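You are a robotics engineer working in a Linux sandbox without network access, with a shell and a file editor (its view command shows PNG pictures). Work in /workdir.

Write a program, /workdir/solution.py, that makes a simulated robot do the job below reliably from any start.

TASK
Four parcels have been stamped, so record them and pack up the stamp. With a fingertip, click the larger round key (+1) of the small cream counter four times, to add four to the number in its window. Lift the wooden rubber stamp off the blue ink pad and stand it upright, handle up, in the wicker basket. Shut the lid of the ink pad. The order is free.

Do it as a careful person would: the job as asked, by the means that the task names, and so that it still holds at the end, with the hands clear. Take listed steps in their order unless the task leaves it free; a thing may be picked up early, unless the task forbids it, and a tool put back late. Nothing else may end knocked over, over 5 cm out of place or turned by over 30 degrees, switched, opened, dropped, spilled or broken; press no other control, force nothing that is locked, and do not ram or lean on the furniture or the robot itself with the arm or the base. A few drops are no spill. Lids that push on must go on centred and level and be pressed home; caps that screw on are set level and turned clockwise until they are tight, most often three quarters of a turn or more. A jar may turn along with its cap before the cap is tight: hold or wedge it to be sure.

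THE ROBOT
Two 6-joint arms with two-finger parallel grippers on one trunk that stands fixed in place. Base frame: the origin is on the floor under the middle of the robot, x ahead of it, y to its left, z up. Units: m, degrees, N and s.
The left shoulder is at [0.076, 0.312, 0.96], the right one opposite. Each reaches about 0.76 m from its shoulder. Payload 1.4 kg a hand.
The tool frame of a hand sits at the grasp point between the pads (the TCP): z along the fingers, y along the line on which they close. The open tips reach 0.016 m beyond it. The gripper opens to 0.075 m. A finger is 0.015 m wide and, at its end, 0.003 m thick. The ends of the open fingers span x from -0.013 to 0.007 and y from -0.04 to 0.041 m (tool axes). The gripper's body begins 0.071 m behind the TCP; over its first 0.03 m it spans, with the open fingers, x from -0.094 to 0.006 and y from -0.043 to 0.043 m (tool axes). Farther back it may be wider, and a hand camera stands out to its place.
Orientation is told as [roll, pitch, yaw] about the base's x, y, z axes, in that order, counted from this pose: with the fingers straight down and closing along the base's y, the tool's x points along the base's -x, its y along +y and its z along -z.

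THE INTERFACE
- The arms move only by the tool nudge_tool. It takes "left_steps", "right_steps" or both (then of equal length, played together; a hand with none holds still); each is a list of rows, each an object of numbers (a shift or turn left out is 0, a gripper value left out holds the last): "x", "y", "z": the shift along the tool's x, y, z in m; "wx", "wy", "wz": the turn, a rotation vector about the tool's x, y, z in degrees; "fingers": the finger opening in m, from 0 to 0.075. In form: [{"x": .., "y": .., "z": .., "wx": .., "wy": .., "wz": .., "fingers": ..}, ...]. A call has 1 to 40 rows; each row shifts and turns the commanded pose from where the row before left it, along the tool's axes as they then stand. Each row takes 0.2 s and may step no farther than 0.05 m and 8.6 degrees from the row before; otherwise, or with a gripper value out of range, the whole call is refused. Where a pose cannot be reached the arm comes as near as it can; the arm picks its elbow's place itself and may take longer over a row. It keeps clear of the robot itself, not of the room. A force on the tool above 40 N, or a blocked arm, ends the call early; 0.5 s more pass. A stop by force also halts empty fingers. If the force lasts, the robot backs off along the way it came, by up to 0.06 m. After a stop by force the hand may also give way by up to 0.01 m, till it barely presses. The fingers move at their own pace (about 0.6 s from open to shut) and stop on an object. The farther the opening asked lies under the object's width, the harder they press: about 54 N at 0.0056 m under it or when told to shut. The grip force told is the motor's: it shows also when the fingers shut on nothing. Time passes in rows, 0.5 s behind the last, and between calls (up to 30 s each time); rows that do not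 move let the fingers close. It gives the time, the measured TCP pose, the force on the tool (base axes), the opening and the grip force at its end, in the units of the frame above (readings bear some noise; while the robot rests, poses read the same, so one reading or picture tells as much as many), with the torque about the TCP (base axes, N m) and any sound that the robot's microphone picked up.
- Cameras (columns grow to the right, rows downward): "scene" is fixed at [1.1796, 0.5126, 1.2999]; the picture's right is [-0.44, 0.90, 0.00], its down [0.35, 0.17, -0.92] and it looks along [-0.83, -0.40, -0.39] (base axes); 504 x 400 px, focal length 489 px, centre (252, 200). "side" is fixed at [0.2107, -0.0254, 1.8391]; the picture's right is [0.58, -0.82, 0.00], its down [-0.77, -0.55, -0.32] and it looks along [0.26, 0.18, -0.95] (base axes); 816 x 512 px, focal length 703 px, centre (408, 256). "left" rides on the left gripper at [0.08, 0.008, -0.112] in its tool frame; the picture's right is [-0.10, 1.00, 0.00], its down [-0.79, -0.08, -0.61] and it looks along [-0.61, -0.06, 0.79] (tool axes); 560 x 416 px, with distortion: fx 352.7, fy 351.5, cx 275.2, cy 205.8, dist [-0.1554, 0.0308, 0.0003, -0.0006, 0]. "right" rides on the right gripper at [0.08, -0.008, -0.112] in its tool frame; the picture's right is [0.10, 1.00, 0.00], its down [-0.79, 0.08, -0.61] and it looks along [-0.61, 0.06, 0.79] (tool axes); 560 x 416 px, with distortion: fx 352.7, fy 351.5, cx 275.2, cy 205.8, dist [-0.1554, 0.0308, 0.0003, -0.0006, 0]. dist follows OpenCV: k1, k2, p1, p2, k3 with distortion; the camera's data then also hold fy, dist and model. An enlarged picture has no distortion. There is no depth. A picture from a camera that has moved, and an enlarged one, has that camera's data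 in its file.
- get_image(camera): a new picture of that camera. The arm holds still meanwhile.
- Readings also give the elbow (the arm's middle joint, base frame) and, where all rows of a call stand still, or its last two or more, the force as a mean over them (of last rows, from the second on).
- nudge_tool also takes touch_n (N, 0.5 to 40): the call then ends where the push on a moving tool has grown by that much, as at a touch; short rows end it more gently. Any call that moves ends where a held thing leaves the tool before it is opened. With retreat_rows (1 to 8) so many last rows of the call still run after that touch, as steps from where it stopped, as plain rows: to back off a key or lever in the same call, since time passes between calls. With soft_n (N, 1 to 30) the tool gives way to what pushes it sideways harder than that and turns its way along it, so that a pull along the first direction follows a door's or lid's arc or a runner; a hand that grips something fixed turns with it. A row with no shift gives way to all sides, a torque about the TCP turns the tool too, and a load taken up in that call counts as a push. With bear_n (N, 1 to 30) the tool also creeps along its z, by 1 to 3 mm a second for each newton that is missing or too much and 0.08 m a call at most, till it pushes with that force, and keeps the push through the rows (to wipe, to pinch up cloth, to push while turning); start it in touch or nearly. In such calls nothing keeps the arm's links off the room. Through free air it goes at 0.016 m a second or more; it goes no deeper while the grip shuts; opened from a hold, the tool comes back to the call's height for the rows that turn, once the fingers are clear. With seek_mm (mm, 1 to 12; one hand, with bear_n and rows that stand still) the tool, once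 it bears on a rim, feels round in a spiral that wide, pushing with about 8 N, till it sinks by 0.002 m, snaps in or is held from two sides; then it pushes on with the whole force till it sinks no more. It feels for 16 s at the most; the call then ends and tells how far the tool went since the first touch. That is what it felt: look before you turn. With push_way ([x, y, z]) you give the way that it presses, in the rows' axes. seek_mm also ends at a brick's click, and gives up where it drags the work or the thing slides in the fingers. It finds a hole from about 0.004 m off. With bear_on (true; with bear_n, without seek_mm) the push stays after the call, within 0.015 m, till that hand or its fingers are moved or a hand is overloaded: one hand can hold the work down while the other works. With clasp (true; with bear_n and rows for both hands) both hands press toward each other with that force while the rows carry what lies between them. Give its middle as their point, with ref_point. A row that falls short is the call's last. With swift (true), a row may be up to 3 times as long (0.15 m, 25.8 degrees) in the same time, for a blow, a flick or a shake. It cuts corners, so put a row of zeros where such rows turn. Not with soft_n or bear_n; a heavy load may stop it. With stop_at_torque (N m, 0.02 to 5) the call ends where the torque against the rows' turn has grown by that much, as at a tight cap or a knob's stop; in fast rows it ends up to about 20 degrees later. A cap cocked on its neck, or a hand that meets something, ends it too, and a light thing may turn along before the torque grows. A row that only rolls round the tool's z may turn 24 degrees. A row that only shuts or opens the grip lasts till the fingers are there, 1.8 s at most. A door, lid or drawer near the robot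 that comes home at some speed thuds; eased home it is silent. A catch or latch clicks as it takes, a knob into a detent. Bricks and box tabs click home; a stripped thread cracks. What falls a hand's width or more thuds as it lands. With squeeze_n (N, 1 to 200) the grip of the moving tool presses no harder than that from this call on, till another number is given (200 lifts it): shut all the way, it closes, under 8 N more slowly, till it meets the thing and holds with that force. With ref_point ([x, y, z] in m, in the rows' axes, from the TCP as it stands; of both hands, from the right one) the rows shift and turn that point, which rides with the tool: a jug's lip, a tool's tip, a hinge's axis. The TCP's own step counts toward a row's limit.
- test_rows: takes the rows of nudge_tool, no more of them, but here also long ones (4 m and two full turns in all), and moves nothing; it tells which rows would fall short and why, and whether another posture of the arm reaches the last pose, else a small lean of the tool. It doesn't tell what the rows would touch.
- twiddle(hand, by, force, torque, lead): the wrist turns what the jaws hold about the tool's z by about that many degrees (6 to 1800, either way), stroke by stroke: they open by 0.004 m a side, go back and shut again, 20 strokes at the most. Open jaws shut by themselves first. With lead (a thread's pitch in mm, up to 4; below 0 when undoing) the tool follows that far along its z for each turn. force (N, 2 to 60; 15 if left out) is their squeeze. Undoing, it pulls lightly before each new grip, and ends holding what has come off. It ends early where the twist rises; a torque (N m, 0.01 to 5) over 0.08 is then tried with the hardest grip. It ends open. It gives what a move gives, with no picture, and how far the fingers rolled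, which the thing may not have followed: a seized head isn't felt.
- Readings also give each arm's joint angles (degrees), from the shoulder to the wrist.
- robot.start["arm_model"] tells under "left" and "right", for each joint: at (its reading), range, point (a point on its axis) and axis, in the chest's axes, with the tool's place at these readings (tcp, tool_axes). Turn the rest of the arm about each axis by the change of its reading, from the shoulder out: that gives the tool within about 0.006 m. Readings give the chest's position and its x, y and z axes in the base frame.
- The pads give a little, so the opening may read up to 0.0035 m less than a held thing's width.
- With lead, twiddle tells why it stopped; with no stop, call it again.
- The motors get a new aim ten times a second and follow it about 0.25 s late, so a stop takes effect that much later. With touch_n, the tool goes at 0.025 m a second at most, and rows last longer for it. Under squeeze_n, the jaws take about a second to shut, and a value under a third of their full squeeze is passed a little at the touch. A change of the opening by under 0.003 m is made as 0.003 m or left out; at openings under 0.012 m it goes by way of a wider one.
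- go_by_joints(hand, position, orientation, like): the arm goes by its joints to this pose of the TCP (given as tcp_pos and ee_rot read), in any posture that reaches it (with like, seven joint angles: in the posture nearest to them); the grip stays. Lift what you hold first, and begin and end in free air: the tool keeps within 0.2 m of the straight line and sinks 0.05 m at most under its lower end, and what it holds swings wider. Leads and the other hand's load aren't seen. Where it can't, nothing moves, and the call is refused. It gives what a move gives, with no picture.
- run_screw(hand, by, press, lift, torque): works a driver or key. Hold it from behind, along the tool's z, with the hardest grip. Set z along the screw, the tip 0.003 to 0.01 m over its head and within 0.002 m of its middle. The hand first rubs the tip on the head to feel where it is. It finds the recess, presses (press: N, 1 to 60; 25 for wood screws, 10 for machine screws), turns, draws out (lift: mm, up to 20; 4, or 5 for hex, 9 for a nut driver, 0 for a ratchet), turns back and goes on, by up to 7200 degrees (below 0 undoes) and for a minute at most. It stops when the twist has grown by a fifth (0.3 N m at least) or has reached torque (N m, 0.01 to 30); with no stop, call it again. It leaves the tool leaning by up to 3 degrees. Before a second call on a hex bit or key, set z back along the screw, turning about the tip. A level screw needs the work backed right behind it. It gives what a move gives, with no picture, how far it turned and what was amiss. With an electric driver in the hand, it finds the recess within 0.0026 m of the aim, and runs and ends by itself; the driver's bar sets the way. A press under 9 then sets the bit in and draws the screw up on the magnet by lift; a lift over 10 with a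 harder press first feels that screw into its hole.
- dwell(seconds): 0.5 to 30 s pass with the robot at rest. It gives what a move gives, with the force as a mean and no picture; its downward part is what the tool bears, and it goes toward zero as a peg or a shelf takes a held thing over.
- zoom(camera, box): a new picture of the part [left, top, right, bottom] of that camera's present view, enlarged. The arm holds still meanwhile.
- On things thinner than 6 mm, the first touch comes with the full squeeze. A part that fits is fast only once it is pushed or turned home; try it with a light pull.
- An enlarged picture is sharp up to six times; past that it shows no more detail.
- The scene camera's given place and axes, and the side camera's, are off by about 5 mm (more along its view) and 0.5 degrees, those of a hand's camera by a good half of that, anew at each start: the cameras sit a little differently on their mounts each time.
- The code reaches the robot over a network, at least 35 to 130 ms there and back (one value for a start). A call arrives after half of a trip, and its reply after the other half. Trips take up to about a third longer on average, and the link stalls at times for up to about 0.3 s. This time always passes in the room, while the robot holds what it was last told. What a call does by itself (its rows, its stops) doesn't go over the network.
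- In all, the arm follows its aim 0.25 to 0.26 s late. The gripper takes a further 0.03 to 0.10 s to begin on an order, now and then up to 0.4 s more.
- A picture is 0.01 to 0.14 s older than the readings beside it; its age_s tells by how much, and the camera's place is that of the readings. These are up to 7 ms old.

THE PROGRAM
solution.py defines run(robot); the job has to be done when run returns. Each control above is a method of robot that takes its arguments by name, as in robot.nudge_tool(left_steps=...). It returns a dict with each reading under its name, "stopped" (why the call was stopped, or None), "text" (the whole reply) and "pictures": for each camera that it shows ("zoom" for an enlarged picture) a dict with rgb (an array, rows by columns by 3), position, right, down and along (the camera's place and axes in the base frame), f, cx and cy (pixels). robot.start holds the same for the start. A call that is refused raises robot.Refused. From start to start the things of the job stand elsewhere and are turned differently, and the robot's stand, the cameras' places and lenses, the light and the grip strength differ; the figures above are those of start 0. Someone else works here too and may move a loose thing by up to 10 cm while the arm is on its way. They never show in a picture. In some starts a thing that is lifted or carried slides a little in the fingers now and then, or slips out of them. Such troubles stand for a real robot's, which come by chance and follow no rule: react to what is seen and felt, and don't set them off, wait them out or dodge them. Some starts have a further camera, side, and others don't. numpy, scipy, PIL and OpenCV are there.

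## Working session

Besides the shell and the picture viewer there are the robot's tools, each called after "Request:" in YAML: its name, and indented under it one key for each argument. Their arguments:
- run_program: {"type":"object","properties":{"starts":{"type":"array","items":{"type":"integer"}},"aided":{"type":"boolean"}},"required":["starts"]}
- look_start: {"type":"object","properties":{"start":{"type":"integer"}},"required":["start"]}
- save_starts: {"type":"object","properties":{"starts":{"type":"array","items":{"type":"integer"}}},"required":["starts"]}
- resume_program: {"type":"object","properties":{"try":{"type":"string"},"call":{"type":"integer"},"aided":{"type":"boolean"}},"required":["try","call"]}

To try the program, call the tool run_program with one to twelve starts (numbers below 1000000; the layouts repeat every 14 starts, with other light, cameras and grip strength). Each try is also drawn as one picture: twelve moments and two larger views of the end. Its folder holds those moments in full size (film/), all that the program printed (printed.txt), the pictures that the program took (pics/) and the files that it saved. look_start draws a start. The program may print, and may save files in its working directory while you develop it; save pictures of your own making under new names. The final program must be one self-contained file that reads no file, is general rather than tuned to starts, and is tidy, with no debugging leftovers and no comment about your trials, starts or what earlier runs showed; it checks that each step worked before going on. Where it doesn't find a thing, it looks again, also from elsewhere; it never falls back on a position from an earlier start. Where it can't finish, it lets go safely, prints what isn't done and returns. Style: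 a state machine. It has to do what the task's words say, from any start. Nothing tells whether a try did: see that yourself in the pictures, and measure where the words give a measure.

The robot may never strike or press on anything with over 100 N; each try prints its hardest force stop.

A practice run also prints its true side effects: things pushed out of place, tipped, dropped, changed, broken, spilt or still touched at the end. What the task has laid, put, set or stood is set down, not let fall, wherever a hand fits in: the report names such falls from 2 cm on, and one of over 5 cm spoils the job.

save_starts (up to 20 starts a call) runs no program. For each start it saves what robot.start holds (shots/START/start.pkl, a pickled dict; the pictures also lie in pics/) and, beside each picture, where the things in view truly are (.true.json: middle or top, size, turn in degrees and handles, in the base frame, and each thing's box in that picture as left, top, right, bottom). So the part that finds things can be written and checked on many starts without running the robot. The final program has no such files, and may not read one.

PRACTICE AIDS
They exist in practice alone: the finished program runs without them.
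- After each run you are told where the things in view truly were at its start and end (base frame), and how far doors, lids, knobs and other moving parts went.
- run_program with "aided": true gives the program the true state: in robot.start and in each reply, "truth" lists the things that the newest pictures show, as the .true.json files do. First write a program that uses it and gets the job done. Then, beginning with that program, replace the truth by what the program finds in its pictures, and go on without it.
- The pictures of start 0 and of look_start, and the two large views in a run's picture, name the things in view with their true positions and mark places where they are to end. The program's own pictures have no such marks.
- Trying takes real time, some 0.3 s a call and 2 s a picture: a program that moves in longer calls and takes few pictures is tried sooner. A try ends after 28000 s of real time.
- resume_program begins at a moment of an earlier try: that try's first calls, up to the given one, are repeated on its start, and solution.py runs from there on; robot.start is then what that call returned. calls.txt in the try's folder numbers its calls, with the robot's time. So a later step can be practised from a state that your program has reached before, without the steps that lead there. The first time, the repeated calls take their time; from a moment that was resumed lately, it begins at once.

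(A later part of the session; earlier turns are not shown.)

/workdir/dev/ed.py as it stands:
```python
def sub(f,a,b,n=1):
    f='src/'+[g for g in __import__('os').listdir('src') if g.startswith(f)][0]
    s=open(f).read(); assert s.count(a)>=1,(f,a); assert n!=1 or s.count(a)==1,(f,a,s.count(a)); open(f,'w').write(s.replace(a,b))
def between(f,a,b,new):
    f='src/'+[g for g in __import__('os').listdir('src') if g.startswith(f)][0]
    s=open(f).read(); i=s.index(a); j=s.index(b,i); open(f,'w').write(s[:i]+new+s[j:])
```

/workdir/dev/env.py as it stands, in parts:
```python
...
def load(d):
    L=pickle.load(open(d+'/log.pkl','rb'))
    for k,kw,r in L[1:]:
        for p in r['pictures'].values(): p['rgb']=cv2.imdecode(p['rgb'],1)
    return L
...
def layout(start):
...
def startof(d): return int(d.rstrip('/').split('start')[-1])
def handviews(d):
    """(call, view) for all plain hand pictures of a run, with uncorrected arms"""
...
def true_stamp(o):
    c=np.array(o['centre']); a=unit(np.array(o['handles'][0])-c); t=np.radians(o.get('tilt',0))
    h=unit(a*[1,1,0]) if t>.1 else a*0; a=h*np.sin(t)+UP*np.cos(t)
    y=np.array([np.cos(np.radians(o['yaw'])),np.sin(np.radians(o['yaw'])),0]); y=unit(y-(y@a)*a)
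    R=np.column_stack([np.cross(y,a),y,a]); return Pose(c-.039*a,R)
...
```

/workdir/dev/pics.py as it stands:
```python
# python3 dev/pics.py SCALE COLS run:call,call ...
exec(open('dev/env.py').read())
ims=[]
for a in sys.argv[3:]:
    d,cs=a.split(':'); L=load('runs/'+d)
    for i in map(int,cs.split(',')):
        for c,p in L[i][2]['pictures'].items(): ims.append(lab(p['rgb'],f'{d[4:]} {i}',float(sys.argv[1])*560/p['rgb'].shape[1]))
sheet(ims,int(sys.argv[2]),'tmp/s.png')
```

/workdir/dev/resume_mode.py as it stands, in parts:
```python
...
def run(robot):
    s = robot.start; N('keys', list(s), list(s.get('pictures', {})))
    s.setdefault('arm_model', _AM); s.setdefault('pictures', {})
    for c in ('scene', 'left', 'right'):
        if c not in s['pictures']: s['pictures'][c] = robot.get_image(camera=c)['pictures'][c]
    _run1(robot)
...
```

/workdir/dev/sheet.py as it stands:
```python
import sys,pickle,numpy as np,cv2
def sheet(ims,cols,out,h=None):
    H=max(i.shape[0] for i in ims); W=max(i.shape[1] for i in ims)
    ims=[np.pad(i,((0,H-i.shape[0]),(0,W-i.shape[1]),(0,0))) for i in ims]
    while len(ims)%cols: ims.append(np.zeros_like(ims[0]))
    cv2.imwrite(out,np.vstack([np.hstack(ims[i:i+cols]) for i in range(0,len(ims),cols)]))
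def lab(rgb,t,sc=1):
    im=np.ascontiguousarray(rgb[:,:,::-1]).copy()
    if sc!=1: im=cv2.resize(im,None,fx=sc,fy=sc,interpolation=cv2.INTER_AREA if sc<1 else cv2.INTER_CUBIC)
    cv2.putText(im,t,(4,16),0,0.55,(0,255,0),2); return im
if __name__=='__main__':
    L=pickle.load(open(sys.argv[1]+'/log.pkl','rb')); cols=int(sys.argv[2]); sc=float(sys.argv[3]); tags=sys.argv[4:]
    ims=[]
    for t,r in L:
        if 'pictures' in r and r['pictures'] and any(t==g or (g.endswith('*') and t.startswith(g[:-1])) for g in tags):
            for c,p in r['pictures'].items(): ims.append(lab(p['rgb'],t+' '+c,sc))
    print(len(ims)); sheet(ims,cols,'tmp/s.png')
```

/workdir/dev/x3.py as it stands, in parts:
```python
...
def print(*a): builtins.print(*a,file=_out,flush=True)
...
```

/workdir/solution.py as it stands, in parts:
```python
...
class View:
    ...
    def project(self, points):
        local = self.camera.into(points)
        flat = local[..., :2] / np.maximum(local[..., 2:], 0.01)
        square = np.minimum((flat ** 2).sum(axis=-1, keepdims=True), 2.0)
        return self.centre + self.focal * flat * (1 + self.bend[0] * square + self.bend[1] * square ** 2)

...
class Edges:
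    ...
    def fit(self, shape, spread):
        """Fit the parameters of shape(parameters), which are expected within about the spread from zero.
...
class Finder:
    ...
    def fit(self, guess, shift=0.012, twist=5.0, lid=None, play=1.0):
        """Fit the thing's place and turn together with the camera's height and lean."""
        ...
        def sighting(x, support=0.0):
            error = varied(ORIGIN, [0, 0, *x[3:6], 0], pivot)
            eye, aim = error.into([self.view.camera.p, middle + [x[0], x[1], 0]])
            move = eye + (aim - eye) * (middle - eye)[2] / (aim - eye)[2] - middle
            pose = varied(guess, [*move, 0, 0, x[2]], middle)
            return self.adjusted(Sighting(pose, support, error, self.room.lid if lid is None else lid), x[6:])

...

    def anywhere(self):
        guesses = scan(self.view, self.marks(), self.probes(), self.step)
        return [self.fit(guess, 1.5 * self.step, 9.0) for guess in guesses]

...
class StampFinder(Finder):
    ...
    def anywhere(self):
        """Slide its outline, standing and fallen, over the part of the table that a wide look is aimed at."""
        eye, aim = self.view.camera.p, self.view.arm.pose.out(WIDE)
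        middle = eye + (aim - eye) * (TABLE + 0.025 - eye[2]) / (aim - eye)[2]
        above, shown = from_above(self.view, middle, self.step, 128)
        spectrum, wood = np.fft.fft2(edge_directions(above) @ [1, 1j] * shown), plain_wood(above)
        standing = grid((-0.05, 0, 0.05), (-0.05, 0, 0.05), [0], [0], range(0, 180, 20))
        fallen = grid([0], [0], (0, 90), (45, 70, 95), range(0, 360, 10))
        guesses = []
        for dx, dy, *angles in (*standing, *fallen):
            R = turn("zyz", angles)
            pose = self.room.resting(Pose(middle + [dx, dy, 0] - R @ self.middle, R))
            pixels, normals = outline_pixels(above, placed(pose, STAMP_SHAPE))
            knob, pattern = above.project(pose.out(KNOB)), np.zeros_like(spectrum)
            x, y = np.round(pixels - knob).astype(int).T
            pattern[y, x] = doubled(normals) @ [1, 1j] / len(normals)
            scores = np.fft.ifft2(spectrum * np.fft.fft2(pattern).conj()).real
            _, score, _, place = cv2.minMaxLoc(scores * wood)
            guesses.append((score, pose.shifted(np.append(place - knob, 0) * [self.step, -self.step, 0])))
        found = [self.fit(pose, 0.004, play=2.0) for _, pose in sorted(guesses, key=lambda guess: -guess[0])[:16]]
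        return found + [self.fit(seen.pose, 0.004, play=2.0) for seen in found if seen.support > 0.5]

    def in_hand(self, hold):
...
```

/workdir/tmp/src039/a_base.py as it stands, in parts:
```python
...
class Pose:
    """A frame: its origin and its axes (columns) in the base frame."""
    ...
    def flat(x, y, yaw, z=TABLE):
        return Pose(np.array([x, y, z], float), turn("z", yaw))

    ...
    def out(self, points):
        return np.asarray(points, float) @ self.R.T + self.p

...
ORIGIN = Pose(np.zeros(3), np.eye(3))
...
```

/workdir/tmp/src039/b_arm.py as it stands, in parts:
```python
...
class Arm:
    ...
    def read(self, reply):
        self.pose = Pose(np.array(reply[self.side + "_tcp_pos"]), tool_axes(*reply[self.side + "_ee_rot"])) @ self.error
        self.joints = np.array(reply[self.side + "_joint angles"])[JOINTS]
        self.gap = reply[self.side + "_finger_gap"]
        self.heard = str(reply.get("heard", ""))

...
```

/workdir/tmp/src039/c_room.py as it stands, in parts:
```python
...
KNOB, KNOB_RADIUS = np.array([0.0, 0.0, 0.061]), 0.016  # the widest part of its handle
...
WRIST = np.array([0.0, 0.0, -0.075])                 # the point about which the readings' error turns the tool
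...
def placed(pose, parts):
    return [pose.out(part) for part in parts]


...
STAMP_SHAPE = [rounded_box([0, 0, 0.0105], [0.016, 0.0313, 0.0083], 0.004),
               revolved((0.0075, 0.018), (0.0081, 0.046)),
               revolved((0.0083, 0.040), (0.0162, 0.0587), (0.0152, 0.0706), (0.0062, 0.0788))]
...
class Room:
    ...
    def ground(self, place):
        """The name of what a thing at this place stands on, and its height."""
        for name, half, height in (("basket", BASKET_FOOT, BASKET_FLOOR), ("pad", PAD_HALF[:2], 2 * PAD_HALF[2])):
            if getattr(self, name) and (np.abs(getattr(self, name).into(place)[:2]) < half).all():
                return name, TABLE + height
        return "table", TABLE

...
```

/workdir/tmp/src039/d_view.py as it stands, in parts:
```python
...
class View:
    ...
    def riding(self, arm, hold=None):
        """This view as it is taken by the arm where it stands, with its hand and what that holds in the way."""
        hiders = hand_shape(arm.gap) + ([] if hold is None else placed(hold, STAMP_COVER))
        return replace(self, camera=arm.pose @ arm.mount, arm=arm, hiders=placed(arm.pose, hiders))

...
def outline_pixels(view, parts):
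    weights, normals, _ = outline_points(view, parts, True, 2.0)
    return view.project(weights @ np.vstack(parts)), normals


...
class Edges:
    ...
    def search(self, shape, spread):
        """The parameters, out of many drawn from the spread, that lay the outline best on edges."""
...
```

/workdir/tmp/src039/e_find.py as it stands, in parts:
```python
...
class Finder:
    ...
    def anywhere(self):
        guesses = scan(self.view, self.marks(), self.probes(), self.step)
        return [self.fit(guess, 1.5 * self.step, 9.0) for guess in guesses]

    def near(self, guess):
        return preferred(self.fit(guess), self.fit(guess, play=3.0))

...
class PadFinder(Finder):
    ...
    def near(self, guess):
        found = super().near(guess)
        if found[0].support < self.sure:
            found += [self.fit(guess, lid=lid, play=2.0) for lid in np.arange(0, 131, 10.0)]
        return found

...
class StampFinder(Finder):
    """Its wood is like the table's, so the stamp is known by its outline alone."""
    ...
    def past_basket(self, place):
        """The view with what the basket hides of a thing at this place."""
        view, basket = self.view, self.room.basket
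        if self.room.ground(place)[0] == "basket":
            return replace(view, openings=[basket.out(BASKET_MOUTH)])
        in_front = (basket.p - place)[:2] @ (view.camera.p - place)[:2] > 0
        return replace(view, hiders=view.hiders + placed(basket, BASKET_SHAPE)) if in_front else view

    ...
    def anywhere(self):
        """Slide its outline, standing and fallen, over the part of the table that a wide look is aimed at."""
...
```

View /workdir/tmp/s.png

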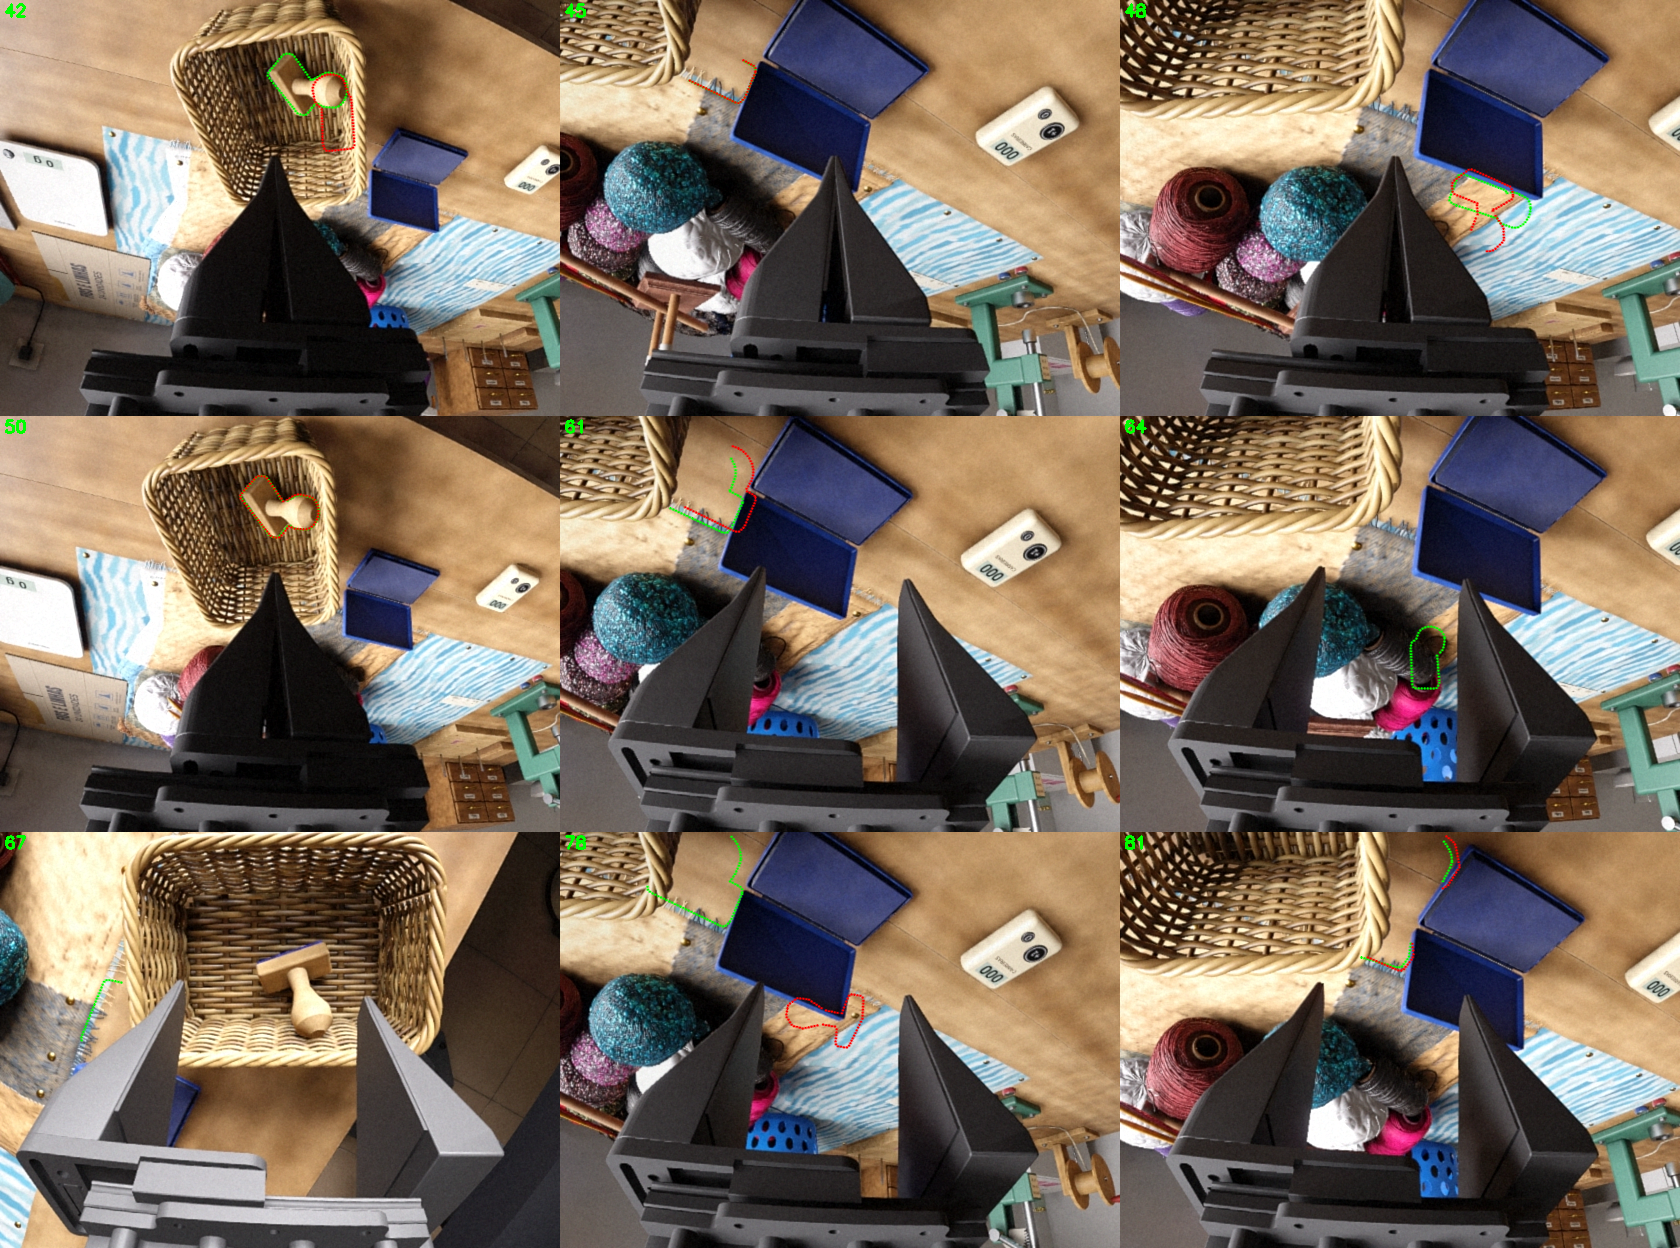

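```bash
cd /workdir && ls -lt dev/*.py | head -14; for f in r8 r7 r6; do echo "--- $f"; cat dev/$f.py; done; ls -d runs/03[1-8]_* | tr '\n' ' '
```

```text
-rw-r--r-- 1 agent agent 1614 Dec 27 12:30 dev/y1.py
-rw-r--r-- 1 agent agent  411 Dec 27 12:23 dev/raw.py
-rw-r--r-- 1 agent agent  411 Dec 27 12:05 dev/r8.py
-rw-r--r-- 1 agent agent 1446 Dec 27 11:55 dev/fall1_mode.py
-rw-r--r-- 1 agent agent 1206 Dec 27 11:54 dev/r7.py
-rw-r--r-- 1 agent agent  679 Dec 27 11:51 dev/h3.py
-rw-r--r-- 1 agent agent 4036 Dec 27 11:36 dev/trailer.py
-rw-r--r-- 1 agent agent 1850 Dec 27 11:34 dev/h2.py
-rw-r--r-- 1 agent agent 1253 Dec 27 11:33 dev/h1.py
-rw-r--r-- 1 agent agent 3114 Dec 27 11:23 dev/env.py
-rw-r--r-- 1 agent agent 1480 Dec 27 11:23 dev/lint.py
-rw-r--r-- 1 agent agent 2047 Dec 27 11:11 dev/resume_mode.py
-rw-r--r-- 1 agent agent  726 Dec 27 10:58 dev/o1.py
-rw-r--r-- 1 agent agent 1958 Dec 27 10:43 dev/r2.py
--- r8
src=open('dev/r2.py').read()
exec(src[:src.index("def case")])
def righting_spots(room, found_at):
    c=grid((0.43,),np.arange(-.55,.2,.05),[TABLE+.02]); free=room.distance(c,["stamp","table"])>.05
    c=c[free]; c=c[np.argsort(np.abs(c[:,1]+.31))][:3]
    return [room.pad.p,room.basket.p]+list(c)+[found_at]*bool(room.distance(found_at[None], ["stamp", "table"])[0] > 0.04)
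exec(src[src.index("def case"):])
--- r7
src=open('dev/r2.py').read()
exec(src[:src.index("    room.stamp=st; out=[]")]+'''    room.stamp=st; arm=min(arms,key=lambda a:max(np.linalg.norm((p-a.points[0])[:2]) for p in (c,room.basket.p)))
    turns = [room.stamp.R @ leaning(*angles) for angles in grid(np.arange(-110, 111, 10), np.arange(0, 360, 10))]
    poses = [holding(R, TIP_GRIP, room.stamp.out(KNOB)) for R in turns if R[2, 2] < -0.5]
    space = np.min([room.clearance([backed(pose, back) for pose in poses], hand_balls(TIP_OPENING), ["stamp"]) for back in (0, 0.025)], axis=0)
    reach=arm.reaches(poses,25.)
    eyes = np.array([pose.out(arm.mount.p) for pose in poses])
    vis=room.distance(np.linspace(eyes, room.stamp.out(KNOB / 2), 30), ["stamp"]).min(axis=0) > 0
    psi=np.degrees(np.arccos([-p.R[:,2]@st.R[:,2] for p in poses]))
    try: plan_rescue(arm,room); ok=1
    except Trouble: ok=0
    f=lambda m:(round(1000*space[m].max()) if m.any() else -99)
    g=reach&vis&(space>-.01)
    return inb,ok,i%14,round(inc),f(reach),f(reach&vis),round(psi[g].min()) if g.any() else -1
''')
if __name__=='__main__':
    with Pool(2) as p: R=[r for r in p.map(case,range(140)) if r]
    for r in sorted(R):
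        if not r[1]: print(r)
--- r6
exec(open('dev/r5.py').read().split("if __name__")[0])
import cProfile,pstats
C=views('runs/024_start25')[:2]
cProfile.run('print(do(1))','tmp/prof'); pstats.Stats('tmp/prof').sort_stats('tottime').print_stats(7)
runs/031_start1 runs/031_start10 runs/031_start2 runs/031_start3 runs/031_start6 runs/031_start9 runs/032_start1 runs/032_start10 runs/032_start2 runs/032_start3 runs/032_start6 runs/032_start9 runs/033_start5603 runs/034_start5603 runs/035_start5603 runs/036_start123149 runs/036_start215122 runs/036_start235739 runs/036_start315818 runs/036_start485006 runs/036_start496734 runs/036_start685903 runs/036_start710242 runs/036_start726695 runs/036_start81216 runs/036_start882423 runs/036_start888743 runs/037_start13 runs/037_start4 runs/037_start5 runs/037_start7 runs/037_start8 runs/037_start9 runs/038_start1 runs/038_start10 runs/038_start2 runs/038_start3 runs/038_start4 runs/038_start5 runs/038_start6 runs/038_start8 
```

```bash
cd /workdir && cat dev/r5.py; echo; cat dev/h2.py; echo; grep -c "" runs/038_start*/notes.txt; grep -v "^ *heard" runs/038_start4/notes.txt | cut -c1-150 | head -60
```

```text
exec(open('dev/env.py').read())
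import copy
def views(d):
    L=load(d); o=L[-1][2]['T']['rubber stamp']
    first=min(i for i,(k,kw,r) in enumerate(L) if i and r['T'].get('rubber stamp',{}).get('centre')==o['centre'])
    room=layout(startof(d)); room.stamp=true_stamp(o)
    return [(d,i,v,room) for i,v in handviews(d) if i>=first]
def do(c):
    d,i,v,room=C[c]; T=room.stamp; c0=T.out(.04*UP); t0=time.time()
    if not v.shows(v.project(c0),-150): return None
    room=copy.copy(room); room.stamp=room.standing(c0+[.02,-.02,0],0); F=StampFinder(v,room); out=[]
    for s in F.anywhere():
        out.append((np.linalg.norm(s.pose.out(KNOB)-T.out(KNOB))<.045 and s.pose.R[:,2]@T.R[:,2]>.9,np.linalg.norm((s.pose.out(KNOB/2)-c0)[:2])<.06,s.support))
    f=lambda c:max([x[2] for x in out if c(x)],default=0)*100
    return d,'%d%s %.0f/%.0f/%.0f'%(i,'' if v.shows(v.project(c0),20) else '*',f(lambda x:x[0]),f(lambda x:x[1] and not x[0]),f(lambda x:not x[1])),time.time()-t0
if __name__=='__main__':
    C=sum([views('runs/'+d)[:int(sys.argv[1])] for d in sys.argv[2:]],[])
    with Pool(2) as p: R=[r for r in p.map(do,range(len(C))) if r]
    for d in sys.argv[2:]: print(d,'  '.join(r[1] for r in R if r[0].endswith(d)))
    print(np.mean([r[2] for r in R]))

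exec(open('dev/env.py').read())
def one(d):
    L=load(d); rb=Replay(L); out=[]; n=[0]
    orig=StampFinder.in_hand; rng=np.random.default_rng(startof(d))
    def fit(s,hold,play):
        def moved(x): return varied(hold,[x[0],0,*x[1:]],hold.out(KNOB))
        tool=s.view.arm.pose
        x,sup=s.edges.fit(lambda x: placed(tool@moved(x),STAMP_SHAPE),play*np.array([.003,.003,3,6,4]))
        px,nm=outline_pixels(s.view,placed(tool@moved(x),STAMP_SHAPE))
        un=sample(s.directions,px[:,None]+[[-1],[0],[1]]*nm[:,None]); ag=(un*doubled(nm)[:,None]).sum(axis=2).max(axis=1).mean()
        return moved(x),(sup+ag)/2
    def ih(s,hold):
        ref,_=fit(s,hold,1)
        for size in (0,1,2,3):
            for _ in range(1 if size==0 else 2):
                h=varied(ref,size*np.array([.003,0,.003,1.5,7,1.5])*rng.choice([-1,1],6),ref.out(KNOB))
                row=[size]
                for play in (1,2.5):
                    f,sup=fit(s,h,play); row+=[sup,1000*np.linalg.norm(f.p-ref.p),np.degrees(np.arccos(min(1,f.R[:,2]@ref.R[:,2])))]
                out.append(row)
        n[0]+=1
        if n[0]==2: raise SystemExit
        return orig(s,hold)
    StampFinder.in_hand=ih
    try: run(rb)
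    except SystemExit: pass
    StampFinder.in_hand=orig
    return out
if __name__=='__main__':
    with Pool(2) as p: R=np.array(sum(p.map(one,sorted(glob.glob('runs/036_*'))),[]))
    np.save('tmp/h2.npy',R)
    for size in range(4):
        Q=R[R[:,0]==size]
        for nm,P in (('tight',Q[:,1:4]),('loose',Q[:,4:7]),('pick',np.where((Q[:,4]>Q[:,1]+.05)[:,None],Q[:,4:7],Q[:,1:4]))):
            good=(P[:,1]<7)&(P[:,2]<7)
            print(size,nm,'good %d/%d'%(good.sum(),len(P)),'sup good',np.percentile(P[good,0],[0,10,50]) if good.any() else '','bad sups',np.sort(P[~good,0])[-6:],'bad ang',P[~good][np.argsort(P[~good,0])][-6:,2])

runs/038_start1/notes.txt:56
runs/038_start10/notes.txt:120
runs/038_start2/notes.txt:48
runs/038_start3/notes.txt:110
runs/038_start4/notes.txt:128
runs/038_start5/notes.txt:55
runs/038_start6/notes.txt:106
runs/038_start8/notes.txt:58
SURVEY call 0 t 0 cpu 0.6
  glance ('counter', [519.0, 254.0], 0) ('pad', [488.0, 24.0], 0) ('basket', [573.0, -194.0], 1)
FIND_PAD call 2 t 7.8 cpu 2.4
  4 r pad sup 0.95 [487.6  18.6 780. ] yaw -0  lid 104.2 err [-0.2  0.  -1.2] [ 0.6 -4.1 -0.2] 
  6 r pad sup 0.94 [490.8  18.6 780. ] yaw -0  lid 104.6 err [ 0. -0. -0.] [ 1.  -4.1 -0.3] 
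FIND_BASKET call 6 t 13.9 cpu 3.2
  8 r basket sup 0.87 [ 569.5 -196.5  780. ] yaw 3   err [ 0. -0. -0.] [ 1.  -4.1 -0.3] 
  10 r basket sup 0.83 [ 568.5 -196.4  780. ] yaw 3   err [ 0. -0. -0.] [ 1.  -4.1 -0.3] 
FIND_STAMP call 10 t 18.7 cpu 4.1
  12 r pad sup 0.93 [490.   20.7 780. ] yaw 0  lid 104.3 err [-0.   0.  -0.3] [ 1.1 -4.5 -0.3] 
  12 r stamp sup 0.93 [495.3  24.8 792. ] yaw -1 tilt 0  err [-0.8  0.1 -3. ] [ 1.1 -5.5 -0.3] grip-knob [  10.9   -2.8 -113.8]
GRIP_STAMP call 12 t 22.8 cpu 4.8
  14 r stamp sup 0.90 [493.9  25.6 792. ] yaw -0 tilt 0  err [-1.1  0.1 -3.9] [ 0.7 -5.3 -0.1] grip-knob [ -3.   -1.1 -55.6]
  19 r stamp sup 0.88 [493.5  27.1 792. ] yaw -1 tilt 0  err [-1.   0.1 -3.7] [ 0.1 -5.3  0.1] grip-knob [ 0.5 -1.3  1.3]
   TRUE rubber stamp [0.479, 0.029, 0.956] -90.0 5 
   in_hand moved 0.5 mm 1.0 deg
  22 hold knob [-4.4  1.  -6. ] axis [-25.    0.3 -51.5] gap 0.0294 sups []
   after_grip CARRY_STAMP psi 26
CARRY_STAMP call 22 t 35.5 cpu 7.0
   spot [0. 0. 8.] yaw 3 space 14
   TRUE rubber stamp [0.504, -0.046, 0.826] -84.0 16 
   TRUE work basket [0.554, -0.198, 0.83] 5.0 0 
   SLIP at [517.2 -83.6 967.6]
  TROUBLE the right hand did not get there: slipped []
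FIND_BASKET call 24 t 42.1 cpu 7.2
  26 r basket sup 0.85 [ 567.7 -200.9  780. ] yaw 5   err [-1.   0.1 -3.7] [ 0.1 -5.3  0.1] 
FIND_STAMP call 26 t 44.4 cpu 8.0
  28 r pad sup 0.91 [486.6  20.1 780. ] yaw 1  lid 108.1 err [-0.1  0.  -0.6] [ 0.9 -3.8 -0.2] 
  28 r stamp sup 0.64 [503.8 -41.5 804.1] yaw -166 tilt 99  err [-0.3  0.  -1.6] [ 1.1 -5.4 -0.2] grip-knob [   2.2   97.  -173.8]
CHECK_STAMP call 28 t 48.6 cpu 11.9
  30 stamp NOT SEEN [0.48, 0.12, 0.42, 0.37, 0.36, 0.43]
  32 r basket sup 0.73 [ 547.2 -209.3  780. ] yaw 5   err [-0.3  0.  -1.6] [ 1.1 -5.4 -0.2] 
  32 r stamp sup 0.64 [492.5 -70.5 780. ] yaw 2 tilt 0  err [ 0.1  0.  -2. ] [ 1.  -5.  -0.3] grip-knob [ -58.3   97.6 -217.3]
  32 r basket sup 0.80 [ 545.5 -207.8  780. ] yaw 5   err [ 0.1  0.  -2. ] [ 1.  -5.  -0.3] 
GRIP_STAMP call 32 t 64.0 cpu 21.2
  34 stamp NOT SEEN [0.4, 0.39]
  TROUBLE the stamp is not where it was []
FIND_BASKET call 36 t 81.0 cpu 22.2
  38 r basket sup 0.88 [ 566.1 -204.4  780. ] yaw 6   err [ 0.1  0.  -2. ] [ 1.  -5.  -0.3] 
FIND_STAMP call 38 t 84.4 cpu 22.5
  40 r pad sup 0.91 [487.8  20.1 780. ] yaw 1  lid 108.6 err [ 0.4 -0.  -0.7] [ 1.2 -4.2 -0.3] 
  40 r stamp sup 0.64 [506.6 -42.6 805.2] yaw -172 tilt 101  err [ 0.2  0.  -1.8] [ 1.8 -6.  -0.5] grip-knob [   0.4  100.3 -178. ]
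CHECK_STAMP call 40 t 88.2 cpu 29.0
  42 stamp NOT SEEN [0.43, 0.32, 0.49, 0.36, 0.37, 0.36]
  44 r basket sup 0.72 [ 545.1 -217.1  780. ] yaw 6   err [ 0.2  0.  -1.8] [ 1.8 -6.  -0.5] 
  44 stamp NOT SEEN [0.33, 0.16, 0.39, 0.13, 0.19, 0.26]
  46 stamp NOT SEEN [0.3, 0.31, 0.5, 0.51, 0.46, 0.47]
  48 stamp NOT SEEN [0.44, 0.58, 0.54, 0.44, 0.52, 0.58]
  glance ('counter', [519.0, 254.0], 0) ('pad', [488.0, 20.0], 1) ('basket', [545.0, -217.0], 6)
  53 stamp NOT SEEN [0.37, 0.41, 0.45, 0.43, 0.58, 0.58]
  55 r stamp sup 0.67 [540.9 -41.3 787.9] yaw -172 tilt 37  err [ 0.3  0.  -1.2] [ 2.4 -6.9 -0.7] grip-knob [   5.9    2.6 -192.2]
  57 r stamp sup 0.65 [540.8 -43.3 788.4] yaw -174 tilt 34  err [ 0.2  0.  -1.5] [ 3.2 -7.6 -1. ] grip-knob [ -18.3   -2.8 -116.9]
  57 r basket sup 0.64 [ 544.2 -208.   780. ] yaw 6   err [ 0.2  0.  -1.5] [ 3.2 -7.6 -1. ] 
GRIP_STAMP call 57 t 154.3 cpu 68.5
  59 stamp NOT SEEN [0.5, 0.53]
  TROUBLE the stamp is not where it was []
FIND_BASKET call 62 t 169.3 cpu 69.5
  64 r basket sup 0.85 [ 574. -209.  780.] yaw 8   err [ 0.2  0.  -1.5] [ 3.2 -7.6 -1. ] 
FIND_STAMP call 64 t 171.3 cpu 70.1
  66 r pad sup 0.92 [489.6  20.5 780. ] yaw 1  lid 108.8 err [ 0.8 -0.   0.4] [ 1.5 -4.7 -0.3] 
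```

```bash
cd /workdir && cat > dev/y2.py <<'E'
# all candidates (support, visible share, kind) in the pictures where runs looked for the stamp
exec(open('dev/env.py').read())
import re,copy
def nums(s): return np.array([float(x) for x in re.findall(r'-?\d+\.?\d*',s)])
def cases(d):
    V=dict(handviews(d)); L=load(d); room=layout(startof(d)); room.stamp=None; err={'l':ORIGIN,'r':ORIGIN}; out=[]; state=''
    for line in open(d+'/notes.txt'):
        if re.match(r'[A-Z_]+ call',line): state=line.split()[0]
        m=re.match(r' +(\d+) (?:([lr]) )?(\w+) (sup|NOT SEEN)',line)
        if not m: continue
        n,side,name=int(m[1]),m[2],m[3]
        if name=='stamp' and n in V and 'rubber stamp' in L[n][2]['T']:
            v=V[n]; a=copy.copy(v.arm); e=err[a.side[0]]; a.pose=a.pose@e; a.error=e
            out.append((d,n,state,v.riding(a),copy.copy(room),true_stamp(L[n][2]['T']['rubber stamp'])))
        if side:
            b=re.findall(r'\[([^\]]*)\]',line); p=nums(b[0])/1000; yaw=float(re.search(r'yaw (-?\d+)',line)[1])
            R=Rotation.from_rotvec(nums(b[2]),degrees=True).as_matrix(); err[side]=Pose(nums(b[1])/1000+WRIST-R@WRIST,R)
            if name in('pad','basket'): setattr(room,name,Pose.flat(p[0],p[1],yaw))
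            if name=='pad': room.lid=float(re.search(r'lid (-?[\d.]+)',line)[1])
    return out
def do(d):
    R=[]
    for d,n,state,v,room,T in cases(d):
        F=StampFinder(v,room); room.stamp=T
        found=[('near',s) for s in F.near(T)]
        if state!='GRIP_STAMP': found+=[('any',s) for s in F.anywhere()]
        for how,s in found:
            if s.support<.5: continue
            parts=placed(s.error@s.pose,STAMP_SHAPE); pv=F.past_basket(s.pose.out(F.middle))
            big=replace(v,hiders=[],rgb=np.broadcast_to(0,(2416,2560,3)),centre=v.centre+1000)
            kind=0 if np.linalg.norm(s.pose.out(KNOB)-T.out(KNOB))<.04 and s.pose.R[:,2]@T.R[:,2]>.9 else 1 if np.linalg.norm((s.pose.out(KNOB/2)-T.out(KNOB/2))[:2])<.055 else 2
            R.append((d,n,state,how,kind,s.support,len(outline_pixels(pv,parts)[0]),len(outline_pixels(big,parts)[0]),room.ground(s.pose.p)[0],s.pose.tilt))
    return R
if __name__=='__main__':
    D=[d for r in ('031','032','037','038') for d in sorted(glob.glob(f'runs/{r}_*')) if os.path.exists(d+'/log.pkl')]
    with Pool(2) as p: R=sum(p.map(do,D,1),[])
    pickle.dump(R,open('tmp/y2.pkl','wb')); print(len(R))
E
export OMP_NUM_THREADS=1 OPENBLAS_NUM_THREADS=1; time python3 dev/y2.py
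```

```text
Still running in the background as job /tmp/bash_jobs.1000/5847c9ee5728 (pid 11456).
```

```bash
cd /workdir && cat /tmp/bash_jobs.1000/5847c9ee5728/std*; cat > dev/y3.py <<'E'
import pickle,numpy as np,cv2,collections
R=pickle.load(open('tmp/y2.pkl','rb'))
best={}
for r in R:
    k=(r[0],r[1],r[3],r[4])
    if k not in best or r[5]>best[k][5]: best[k]=r
im=np.full((620,1300,3),255,np.uint8)
for j,how in enumerate(('any','near')):
    o=40+j*640
    for s in np.arange(0,1.01,.2): cv2.line(im,(int(o+s*560),20),(int(o+s*560),580),(220,220,220)); cv2.putText(im,'%.1f'%s,(int(o+s*560)-10,600),0,.4,(0,0,0))
    for s in np.arange(.5,1.01,.1): y=int(580-(s-.5)*1120); cv2.line(im,(o,y),(o+560,y),(220,220,220)); cv2.putText(im,'%.1f'%s,(o-30,y),0,.4,(0,0,0))
    y=int(580-.12*1120); cv2.line(im,(o,y),(o+560,y),(120,120,120))
    for r in (best.values()):
        if r[3]==how: cv2.circle(im,(int(o+min(r[6]/r[7],1.05)*560),int(580-(r[5]-.5)*1120)),4 if r[2]!='GRIP_STAMP' else 2,[(0,160,0),(255,120,0),(0,0,255)][r[4]],-1 if r[8]=='basket' else 1)
cv2.imwrite('tmp/s.png',im)
for r in sorted(best.values(),key=lambda r:-r[5]):
    if r[4]==2 and r[5]>.6: print(r[0][5:],r[1],r[2],r[3],'%.2f'%r[5],r[6],r[7],r[8],round(r[9]))
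E
python3 dev/y3.py
```

```text
real	12m26.024s
user	24m23.323s
sys	0m2.700s
2500
031_start3 55 FIND_STAMP any 0.81 37 150 table 67
031_start3 111 FIND_STAMP any 0.76 51 121 table 43
037_start8 179 CHECK_STAMP any 0.76 30 68 table 48
032_start3 29 FIND_STAMP any 0.75 53 162 table 68
037_start7 27 FIND_STAMP any 0.72 70 91 table 46
032_start9 49 CHECK_STAMP any 0.71 72 126 table 42
031_start3 41 FIND_STAMP any 0.70 63 144 table 62
032_start3 124 CHECK_STAMP any 0.69 52 147 table 47
031_start6 100 CHECK_STAMP any 0.68 86 86 table 46
032_start3 114 CHECK_STAMP any 0.68 54 98 basket 0
032_start9 51 CHECK_STAMP any 0.65 86 118 table 46
032_start3 140 CHECK_STAMP any 0.65 91 128 table 71
037_start5 78 CHECK_STAMP any 0.64 35 85 table 47
032_start3 118 CHECK_STAMP any 0.63 68 89 table 95
032_start9 68 CHECK_STAMP any 0.63 66 134 table 41
031_start6 33 CHECK_STAMP any 0.62 120 120 table 44
038_start8 27 CHECK_STAMP any 0.62 124 124 table 41
```

View /workdir/tmp/s.png

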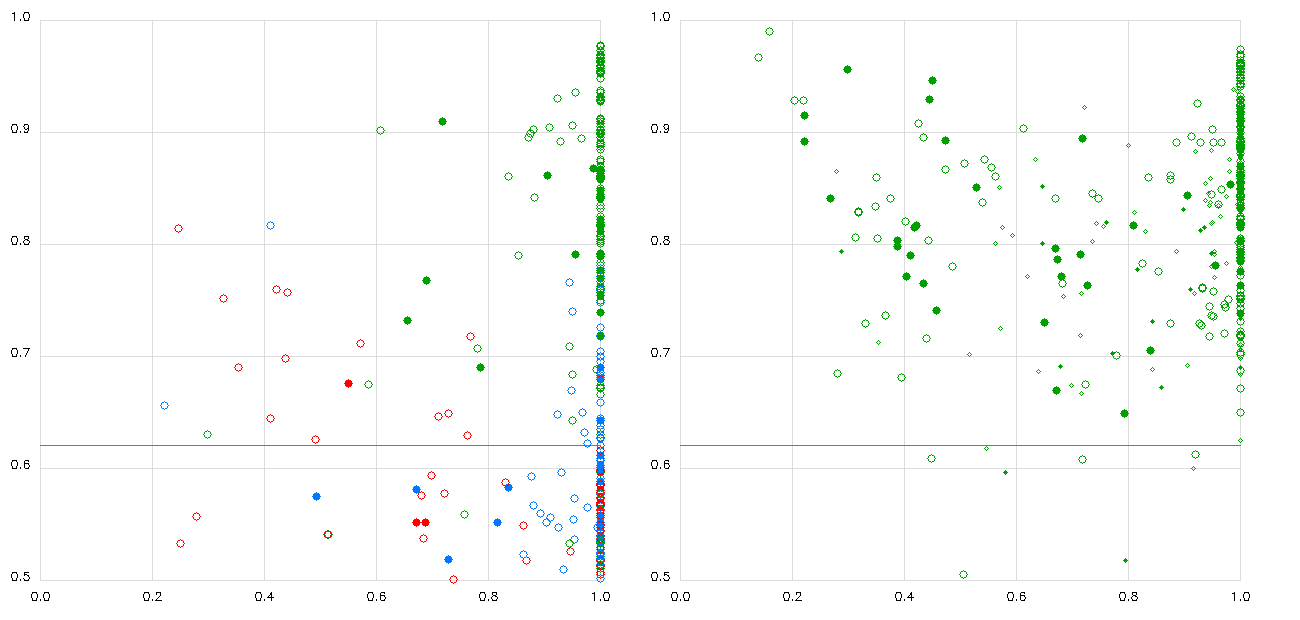

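```bash
cd /workdir && cat > tmp/e.py <<'E'
exec(open('dev/ed.py').read())
sub('e','''    def anywhere(self):
        """Slide its outline''','''    def discounted(self, seen):
        """A small piece of the outline fits in many places, so what is out of sight counts against a sighting."""
        view, pose = self.view, seen.error @ seen.pose
        free = replace(view, hiders=[], centre=view.centre + view.size / 2 - view.project(pose.out(self.middle)))
        shown, whole = (len(outline_pixels(sight, placed(pose, STAMP_SHAPE))[0])
                        for sight in (self.past_basket(seen.pose.out(self.middle)), free))
        return replace(seen, support=seen.support - 0.5 * (1 - shown / max(whole, shown, 1)))

    def anywhere(self):
        """Slide its outline''')
sub('e','''        return found + [self.fit(seen.pose, 0.004, play=2.0) for seen in found if seen.support > 0.5]
''','''        found += [self.fit(seen.pose, 0.004, play=2.0) for seen in found if seen.support > 0.5]
        return [self.discounted(seen) for seen in found]
''')
E
python3 tmp/e.py; export OMP_NUM_THREADS=1 OPENBLAS_NUM_THREADS=1; python3 dev/y1.py; python3 - <<'E'
import pickle
am=pickle.load(open('runs/040_start540851/log.pkl','rb'))[0][2]['arm_model']
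s=open('dev/resume_mode.py').read().split('\n'); s[1]='_AM = '+repr(am)
open('dev/resume2_mode.py','w').write('\n'.join(s))
E
cat src/*.py dev/trailer.py dev/resume2_mode.py > solution.py
```

```text
42 basket 0.91608846
42 sup 0.68 [ 453.51 -159.57  798.6 ] tilt 46 px 114 of 114
42 sup 0.66 [ 460.52 -102.01  816.32] tilt 71 px 101 of 101
45 pad 0.9946395754814148
45 sup 0.44 [594.4  -38.09 790.21] tilt 64 px 56 of 147
45 sup 0.43 [625.06  -9.15 780.  ] tilt 0 px 132 of 132
48 sup 0.41 [627.91  99.26 791.17] tilt 48 px 113 of 113
48 sup 0.34 [636.14 125.1  780.  ] tilt 0 px 114 of 126
50 basket 0.9304096
50 sup 0.71 [ 450.21 -159.21  798.12] tilt 45 px 115 of 115
50 sup 0.70 [ 448.56 -159.73  798.09] tilt 45 px 113 of 113
61 pad 0.9839252233505249
61 sup 0.41 [666.74 142.53 806.85] tilt 69 px 88 of 88
61 sup 0.39 [664.93 144.82 807.57] tilt 70 px 82 of 82
64 sup 0.45 [755.98 132.05 812.07] tilt 94 px 83 of 83
64 sup 0.43 [728.51 112.04 808.53] tilt 72 px 81 of 81
67 basket 0.75988036
67 sup 0.31 [585.21 -74.05 780.  ] tilt 0 px 108 of 125
67 sup 0.29 [ 437.67 -184.06  788.  ] tilt 0 px 114 of 114
78 pad 0.9846810102462769
78 sup 0.46 [611.06 164.97 790.67] tilt 47 px 109 of 109
78 sup 0.45 [562.87 128.33 801.63] tilt 45 px 88 of 101
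81 sup 0.44 [733.83 130.15 808.46] tilt 72 px 77 of 77
81 sup 0.34 [684.14  96.6  780.  ] tilt 0 px 103 of 103
```

Request:
resume_program:
  try: "039_start540851"
  call: 32
  aided: true

```text
start 540851: the program ran to its end; ended at 300 s after 137 calls; force stops 0; side effects: stamp tipped; picture: runs/041_start540851/film.png
truly, at the start (base frame, m): row key of the counter middle [0.442, 0.208, 0.8], slid to -0.0 (shut 0.0, open 0.002); rubber stamp middle [0.509, 0.03, 0.831], turned -90.0 degrees; work basket top [0.462, -0.176, 0.788], turned -152.0 degrees; lid of the ink pad middle [0.56, 0.03, 0.822], turned to 105.1 degrees (shut 0.0, open 180.0); work basket middle [0.462, -0.176, 0.83], turned -152.0 degrees; ink pad middle [0.509, 0.03, 0.786], turned -90.0 degrees; zero key of the counter middle [0.436, 0.184, 0.8], slid to -0.0 (shut 0.0, open 0.002); lever of the button press middle [0.643, 0.582, 1.087], turned to -0.0 degrees (shut 0.0, open 62.0); row counter middle [0.46, 0.2, 0.79], turned -90.0 degrees
truly, at the end (base frame, m): row key of the counter middle [0.441, 0.208, 0.8], slid to -0.0 (shut 0.0, open 0.002); rubber stamp middle [0.432, -0.155, 0.824], turned -134.0 degrees; work basket top [0.462, -0.176, 0.788], turned -152.0 degrees; lid of the ink pad middle [0.509, 0.03, 0.795], turned to -0.0 degrees (shut 0.0, open 180.0); zero key of the counter middle [0.435, 0.184, 0.8], slid to -0.0 (shut 0.0, open 0.002); work basket middle [0.462, -0.176, 0.83], turned -152.0 degrees; row counter middle [0.459, 0.2, 0.79], turned -90.0 degrees; lever of the button press middle [0.643, 0.582, 1.087], turned to -0.0 degrees (shut 0.0, open 62.0)
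truly, parts that move: row key of the counter slides from 0 (shut) to 2 (open) mm: -0 at the start, -0 to 1.1 on the way, -0 at the end; lid of the ink pad turns from 0 (shut) to 180 (open) degrees: 105.1 at the start, -0 to 105.1 on the way, -0 at the end; zero key of the counter slides from 0 (shut) to 2 (open) mm: -0 at the start, -0 to -0 on the way, -0 at the end; lever of the button press turns from 0 (shut) to 62 (open) degrees: -0 at the start, -0 to -0 on the way, -0 at the end; kitchen scale tare button slides from 0 (shut) to 2 (open) mm: -0 at the start, -0 to -0 on the way, -0 at the end; ram of the button press slides from 0 (shut) to 48 (open) mm: 0 at the start, 0 to 0 on the way, 0 at the end
CHECK_STAMP: the stamp is nowhere to be seen
SHUT_LID: a pose lies out of the left hand's reach
Not done: the stamp does not stand in the basket.
```

```bash
cd /workdir && grep -v "^ *heard" runs/041_start540851/notes.txt | cut -c1-150 | head -40; python3 dev/pics.py .7 4 041_start540851:$(grep -E "^ +[0-9]+ stamp NOT" runs/041_start540851/notes.txt | awk '{print $1}' | head -8 | paste -sd,)
```

```text
keys ['stopped', 'text', 't', 'left_tcp_pos', 'left_ee_rot', 'left_contact_force', 'left_mean force', 'left_wrist_torque', 'left_finger_gap', 'left_gr
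SURVEY call 1 t 49.3 cpu 0.7
  glance ('counter', [462.0, 198.0], 0) ('pad', [511.0, 30.0], 0) ('basket', [463.0, -169.0], -150)
FIND_PAD call 3 t 54.1 cpu 1.6
  5 r pad sup 1.00 [500.9  40.5 780. ] yaw 7  lid 104.0 err [0.3 0.  0.9] [-0.3 -0.   0.1] 
  7 r pad sup 0.99 [509.3  36.4 780. ] yaw 7  lid 103.7 err [1. 0. 3.] [-0.3 -0.3  0.1] 
FIND_BASKET call 7 t 59.9 cpu 2.3
  9 r basket sup 0.96 [ 465.3 -158.1  780. ] yaw -145   err [1. 0. 3.] [-0.3 -0.3  0.1] 
  11 r basket sup 0.94 [ 465.9 -156.8  780. ] yaw -144   err [1. 0. 3.] [-0.3 -0.3  0.1] 
FIND_STAMP call 11 t 64.5 cpu 2.8
  13 r pad sup 0.99 [510.8  34.9 780. ] yaw 7  lid 103.5 err [1.3 0.  3.8] [-0.1 -0.7  0. ] 
  13 stamp NOT SEEN [0.45, 0.37, 0.44, 0.41, 0.38, 0.45]
CHECK_STAMP call 13 t 68.0 cpu 6.3
  15 stamp NOT SEEN [0.0, 0.32, 0.17, 0.27, 0.22, 0.0]
  17 r basket sup 0.63 [ 467.8 -184.9  780. ] yaw 37   err [1.3 0.  3.8] [-0.1 -0.7  0. ] 
  17 stamp NOT SEEN [0.45, 0.37, 0.53, 0.41, 0.56, 0.48]
  20 r basket sup 0.79 [ 455.4 -169.4  780. ] yaw 35   err [1.3 0.  3.8] [-0.1 -0.7  0. ] 
  20 stamp NOT SEEN [0.35, 0.0, 0.29, 0.31, 0.64, 0.59]
  22 stamp NOT SEEN [0.42, 0.23, 0.0, 0.33, 0.24, 0.17]
  glance ('counter', [462.0, 198.0], 0) ('pad', [511.0, 35.0], 7) ('basket', [455.0, -169.0], 35)
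  26 stamp NOT SEEN [0.14, 0.0, 0.0, 0.0, 0.0, 0.0]
  28 stamp NOT SEEN [0.49, 0.62, 0.51, 0.34, 0.49, 0.6]
  30 stamp NOT SEEN [0.18, 0.3, 0.25, 0.26, 0.0, 0.27]
  32 stamp NOT SEEN [0.37, 0.26, 0.0, 0.44, 0.22, 0.2]
  34 stamp NOT SEEN [0.0, 0.0, 0.0, 0.0, 0.0, 0.0]
  36 stamp NOT SEEN [0.54, 0.39, 0.69, 0.39, 0.57, 0.47]
  38 stamp NOT SEEN [0.0, 0.45, 0.44, 0.0, 0.37, 0.0]
  40 stamp NOT SEEN [0.35, 0.24, 0.08, 0.1, 0.37, 0.29]
  42 stamp NOT SEEN [0.17, 0.19, 0.16, 0.24, 0.57, 0.52]
  45 stamp NOT SEEN [0.42, 0.57, 0.27, 0.31, 0.44, 0.35]
  48 stamp NOT SEEN [0.33, 0.32, 0.25, 0.23, 0.36, 0.33]
  51 stamp NOT SEEN [0.0, 0.0, 0.0, 0.0, 0.0, 0.0]
  53 stamp NOT SEEN [0.43, 0.37, 0.58, 0.0, 0.0, 0.58]
  TROUBLE the stamp is nowhere to be seen []
GIVE_UP_STAMP call 54 t 195.3 cpu 60.1
CHECK_INK call 54 t 195.3 cpu 60.1
  56 l pad sup 0.96 [508.7  27.3 780. ] yaw 6  lid 106.4 err [0.3 0.  1.3] [-0.2 -0.4  0.1] 
CHECK_LID call 56 t 199.1 cpu 60.3
  58 l pad sup 0.98 [510.8  27.2 780. ] yaw 5  lid 106.6 err [0.4 0.  1.5] [-0.7 -1.   0.2] 
SHUT_LID call 58 t 200.1 cpu 60.6
```

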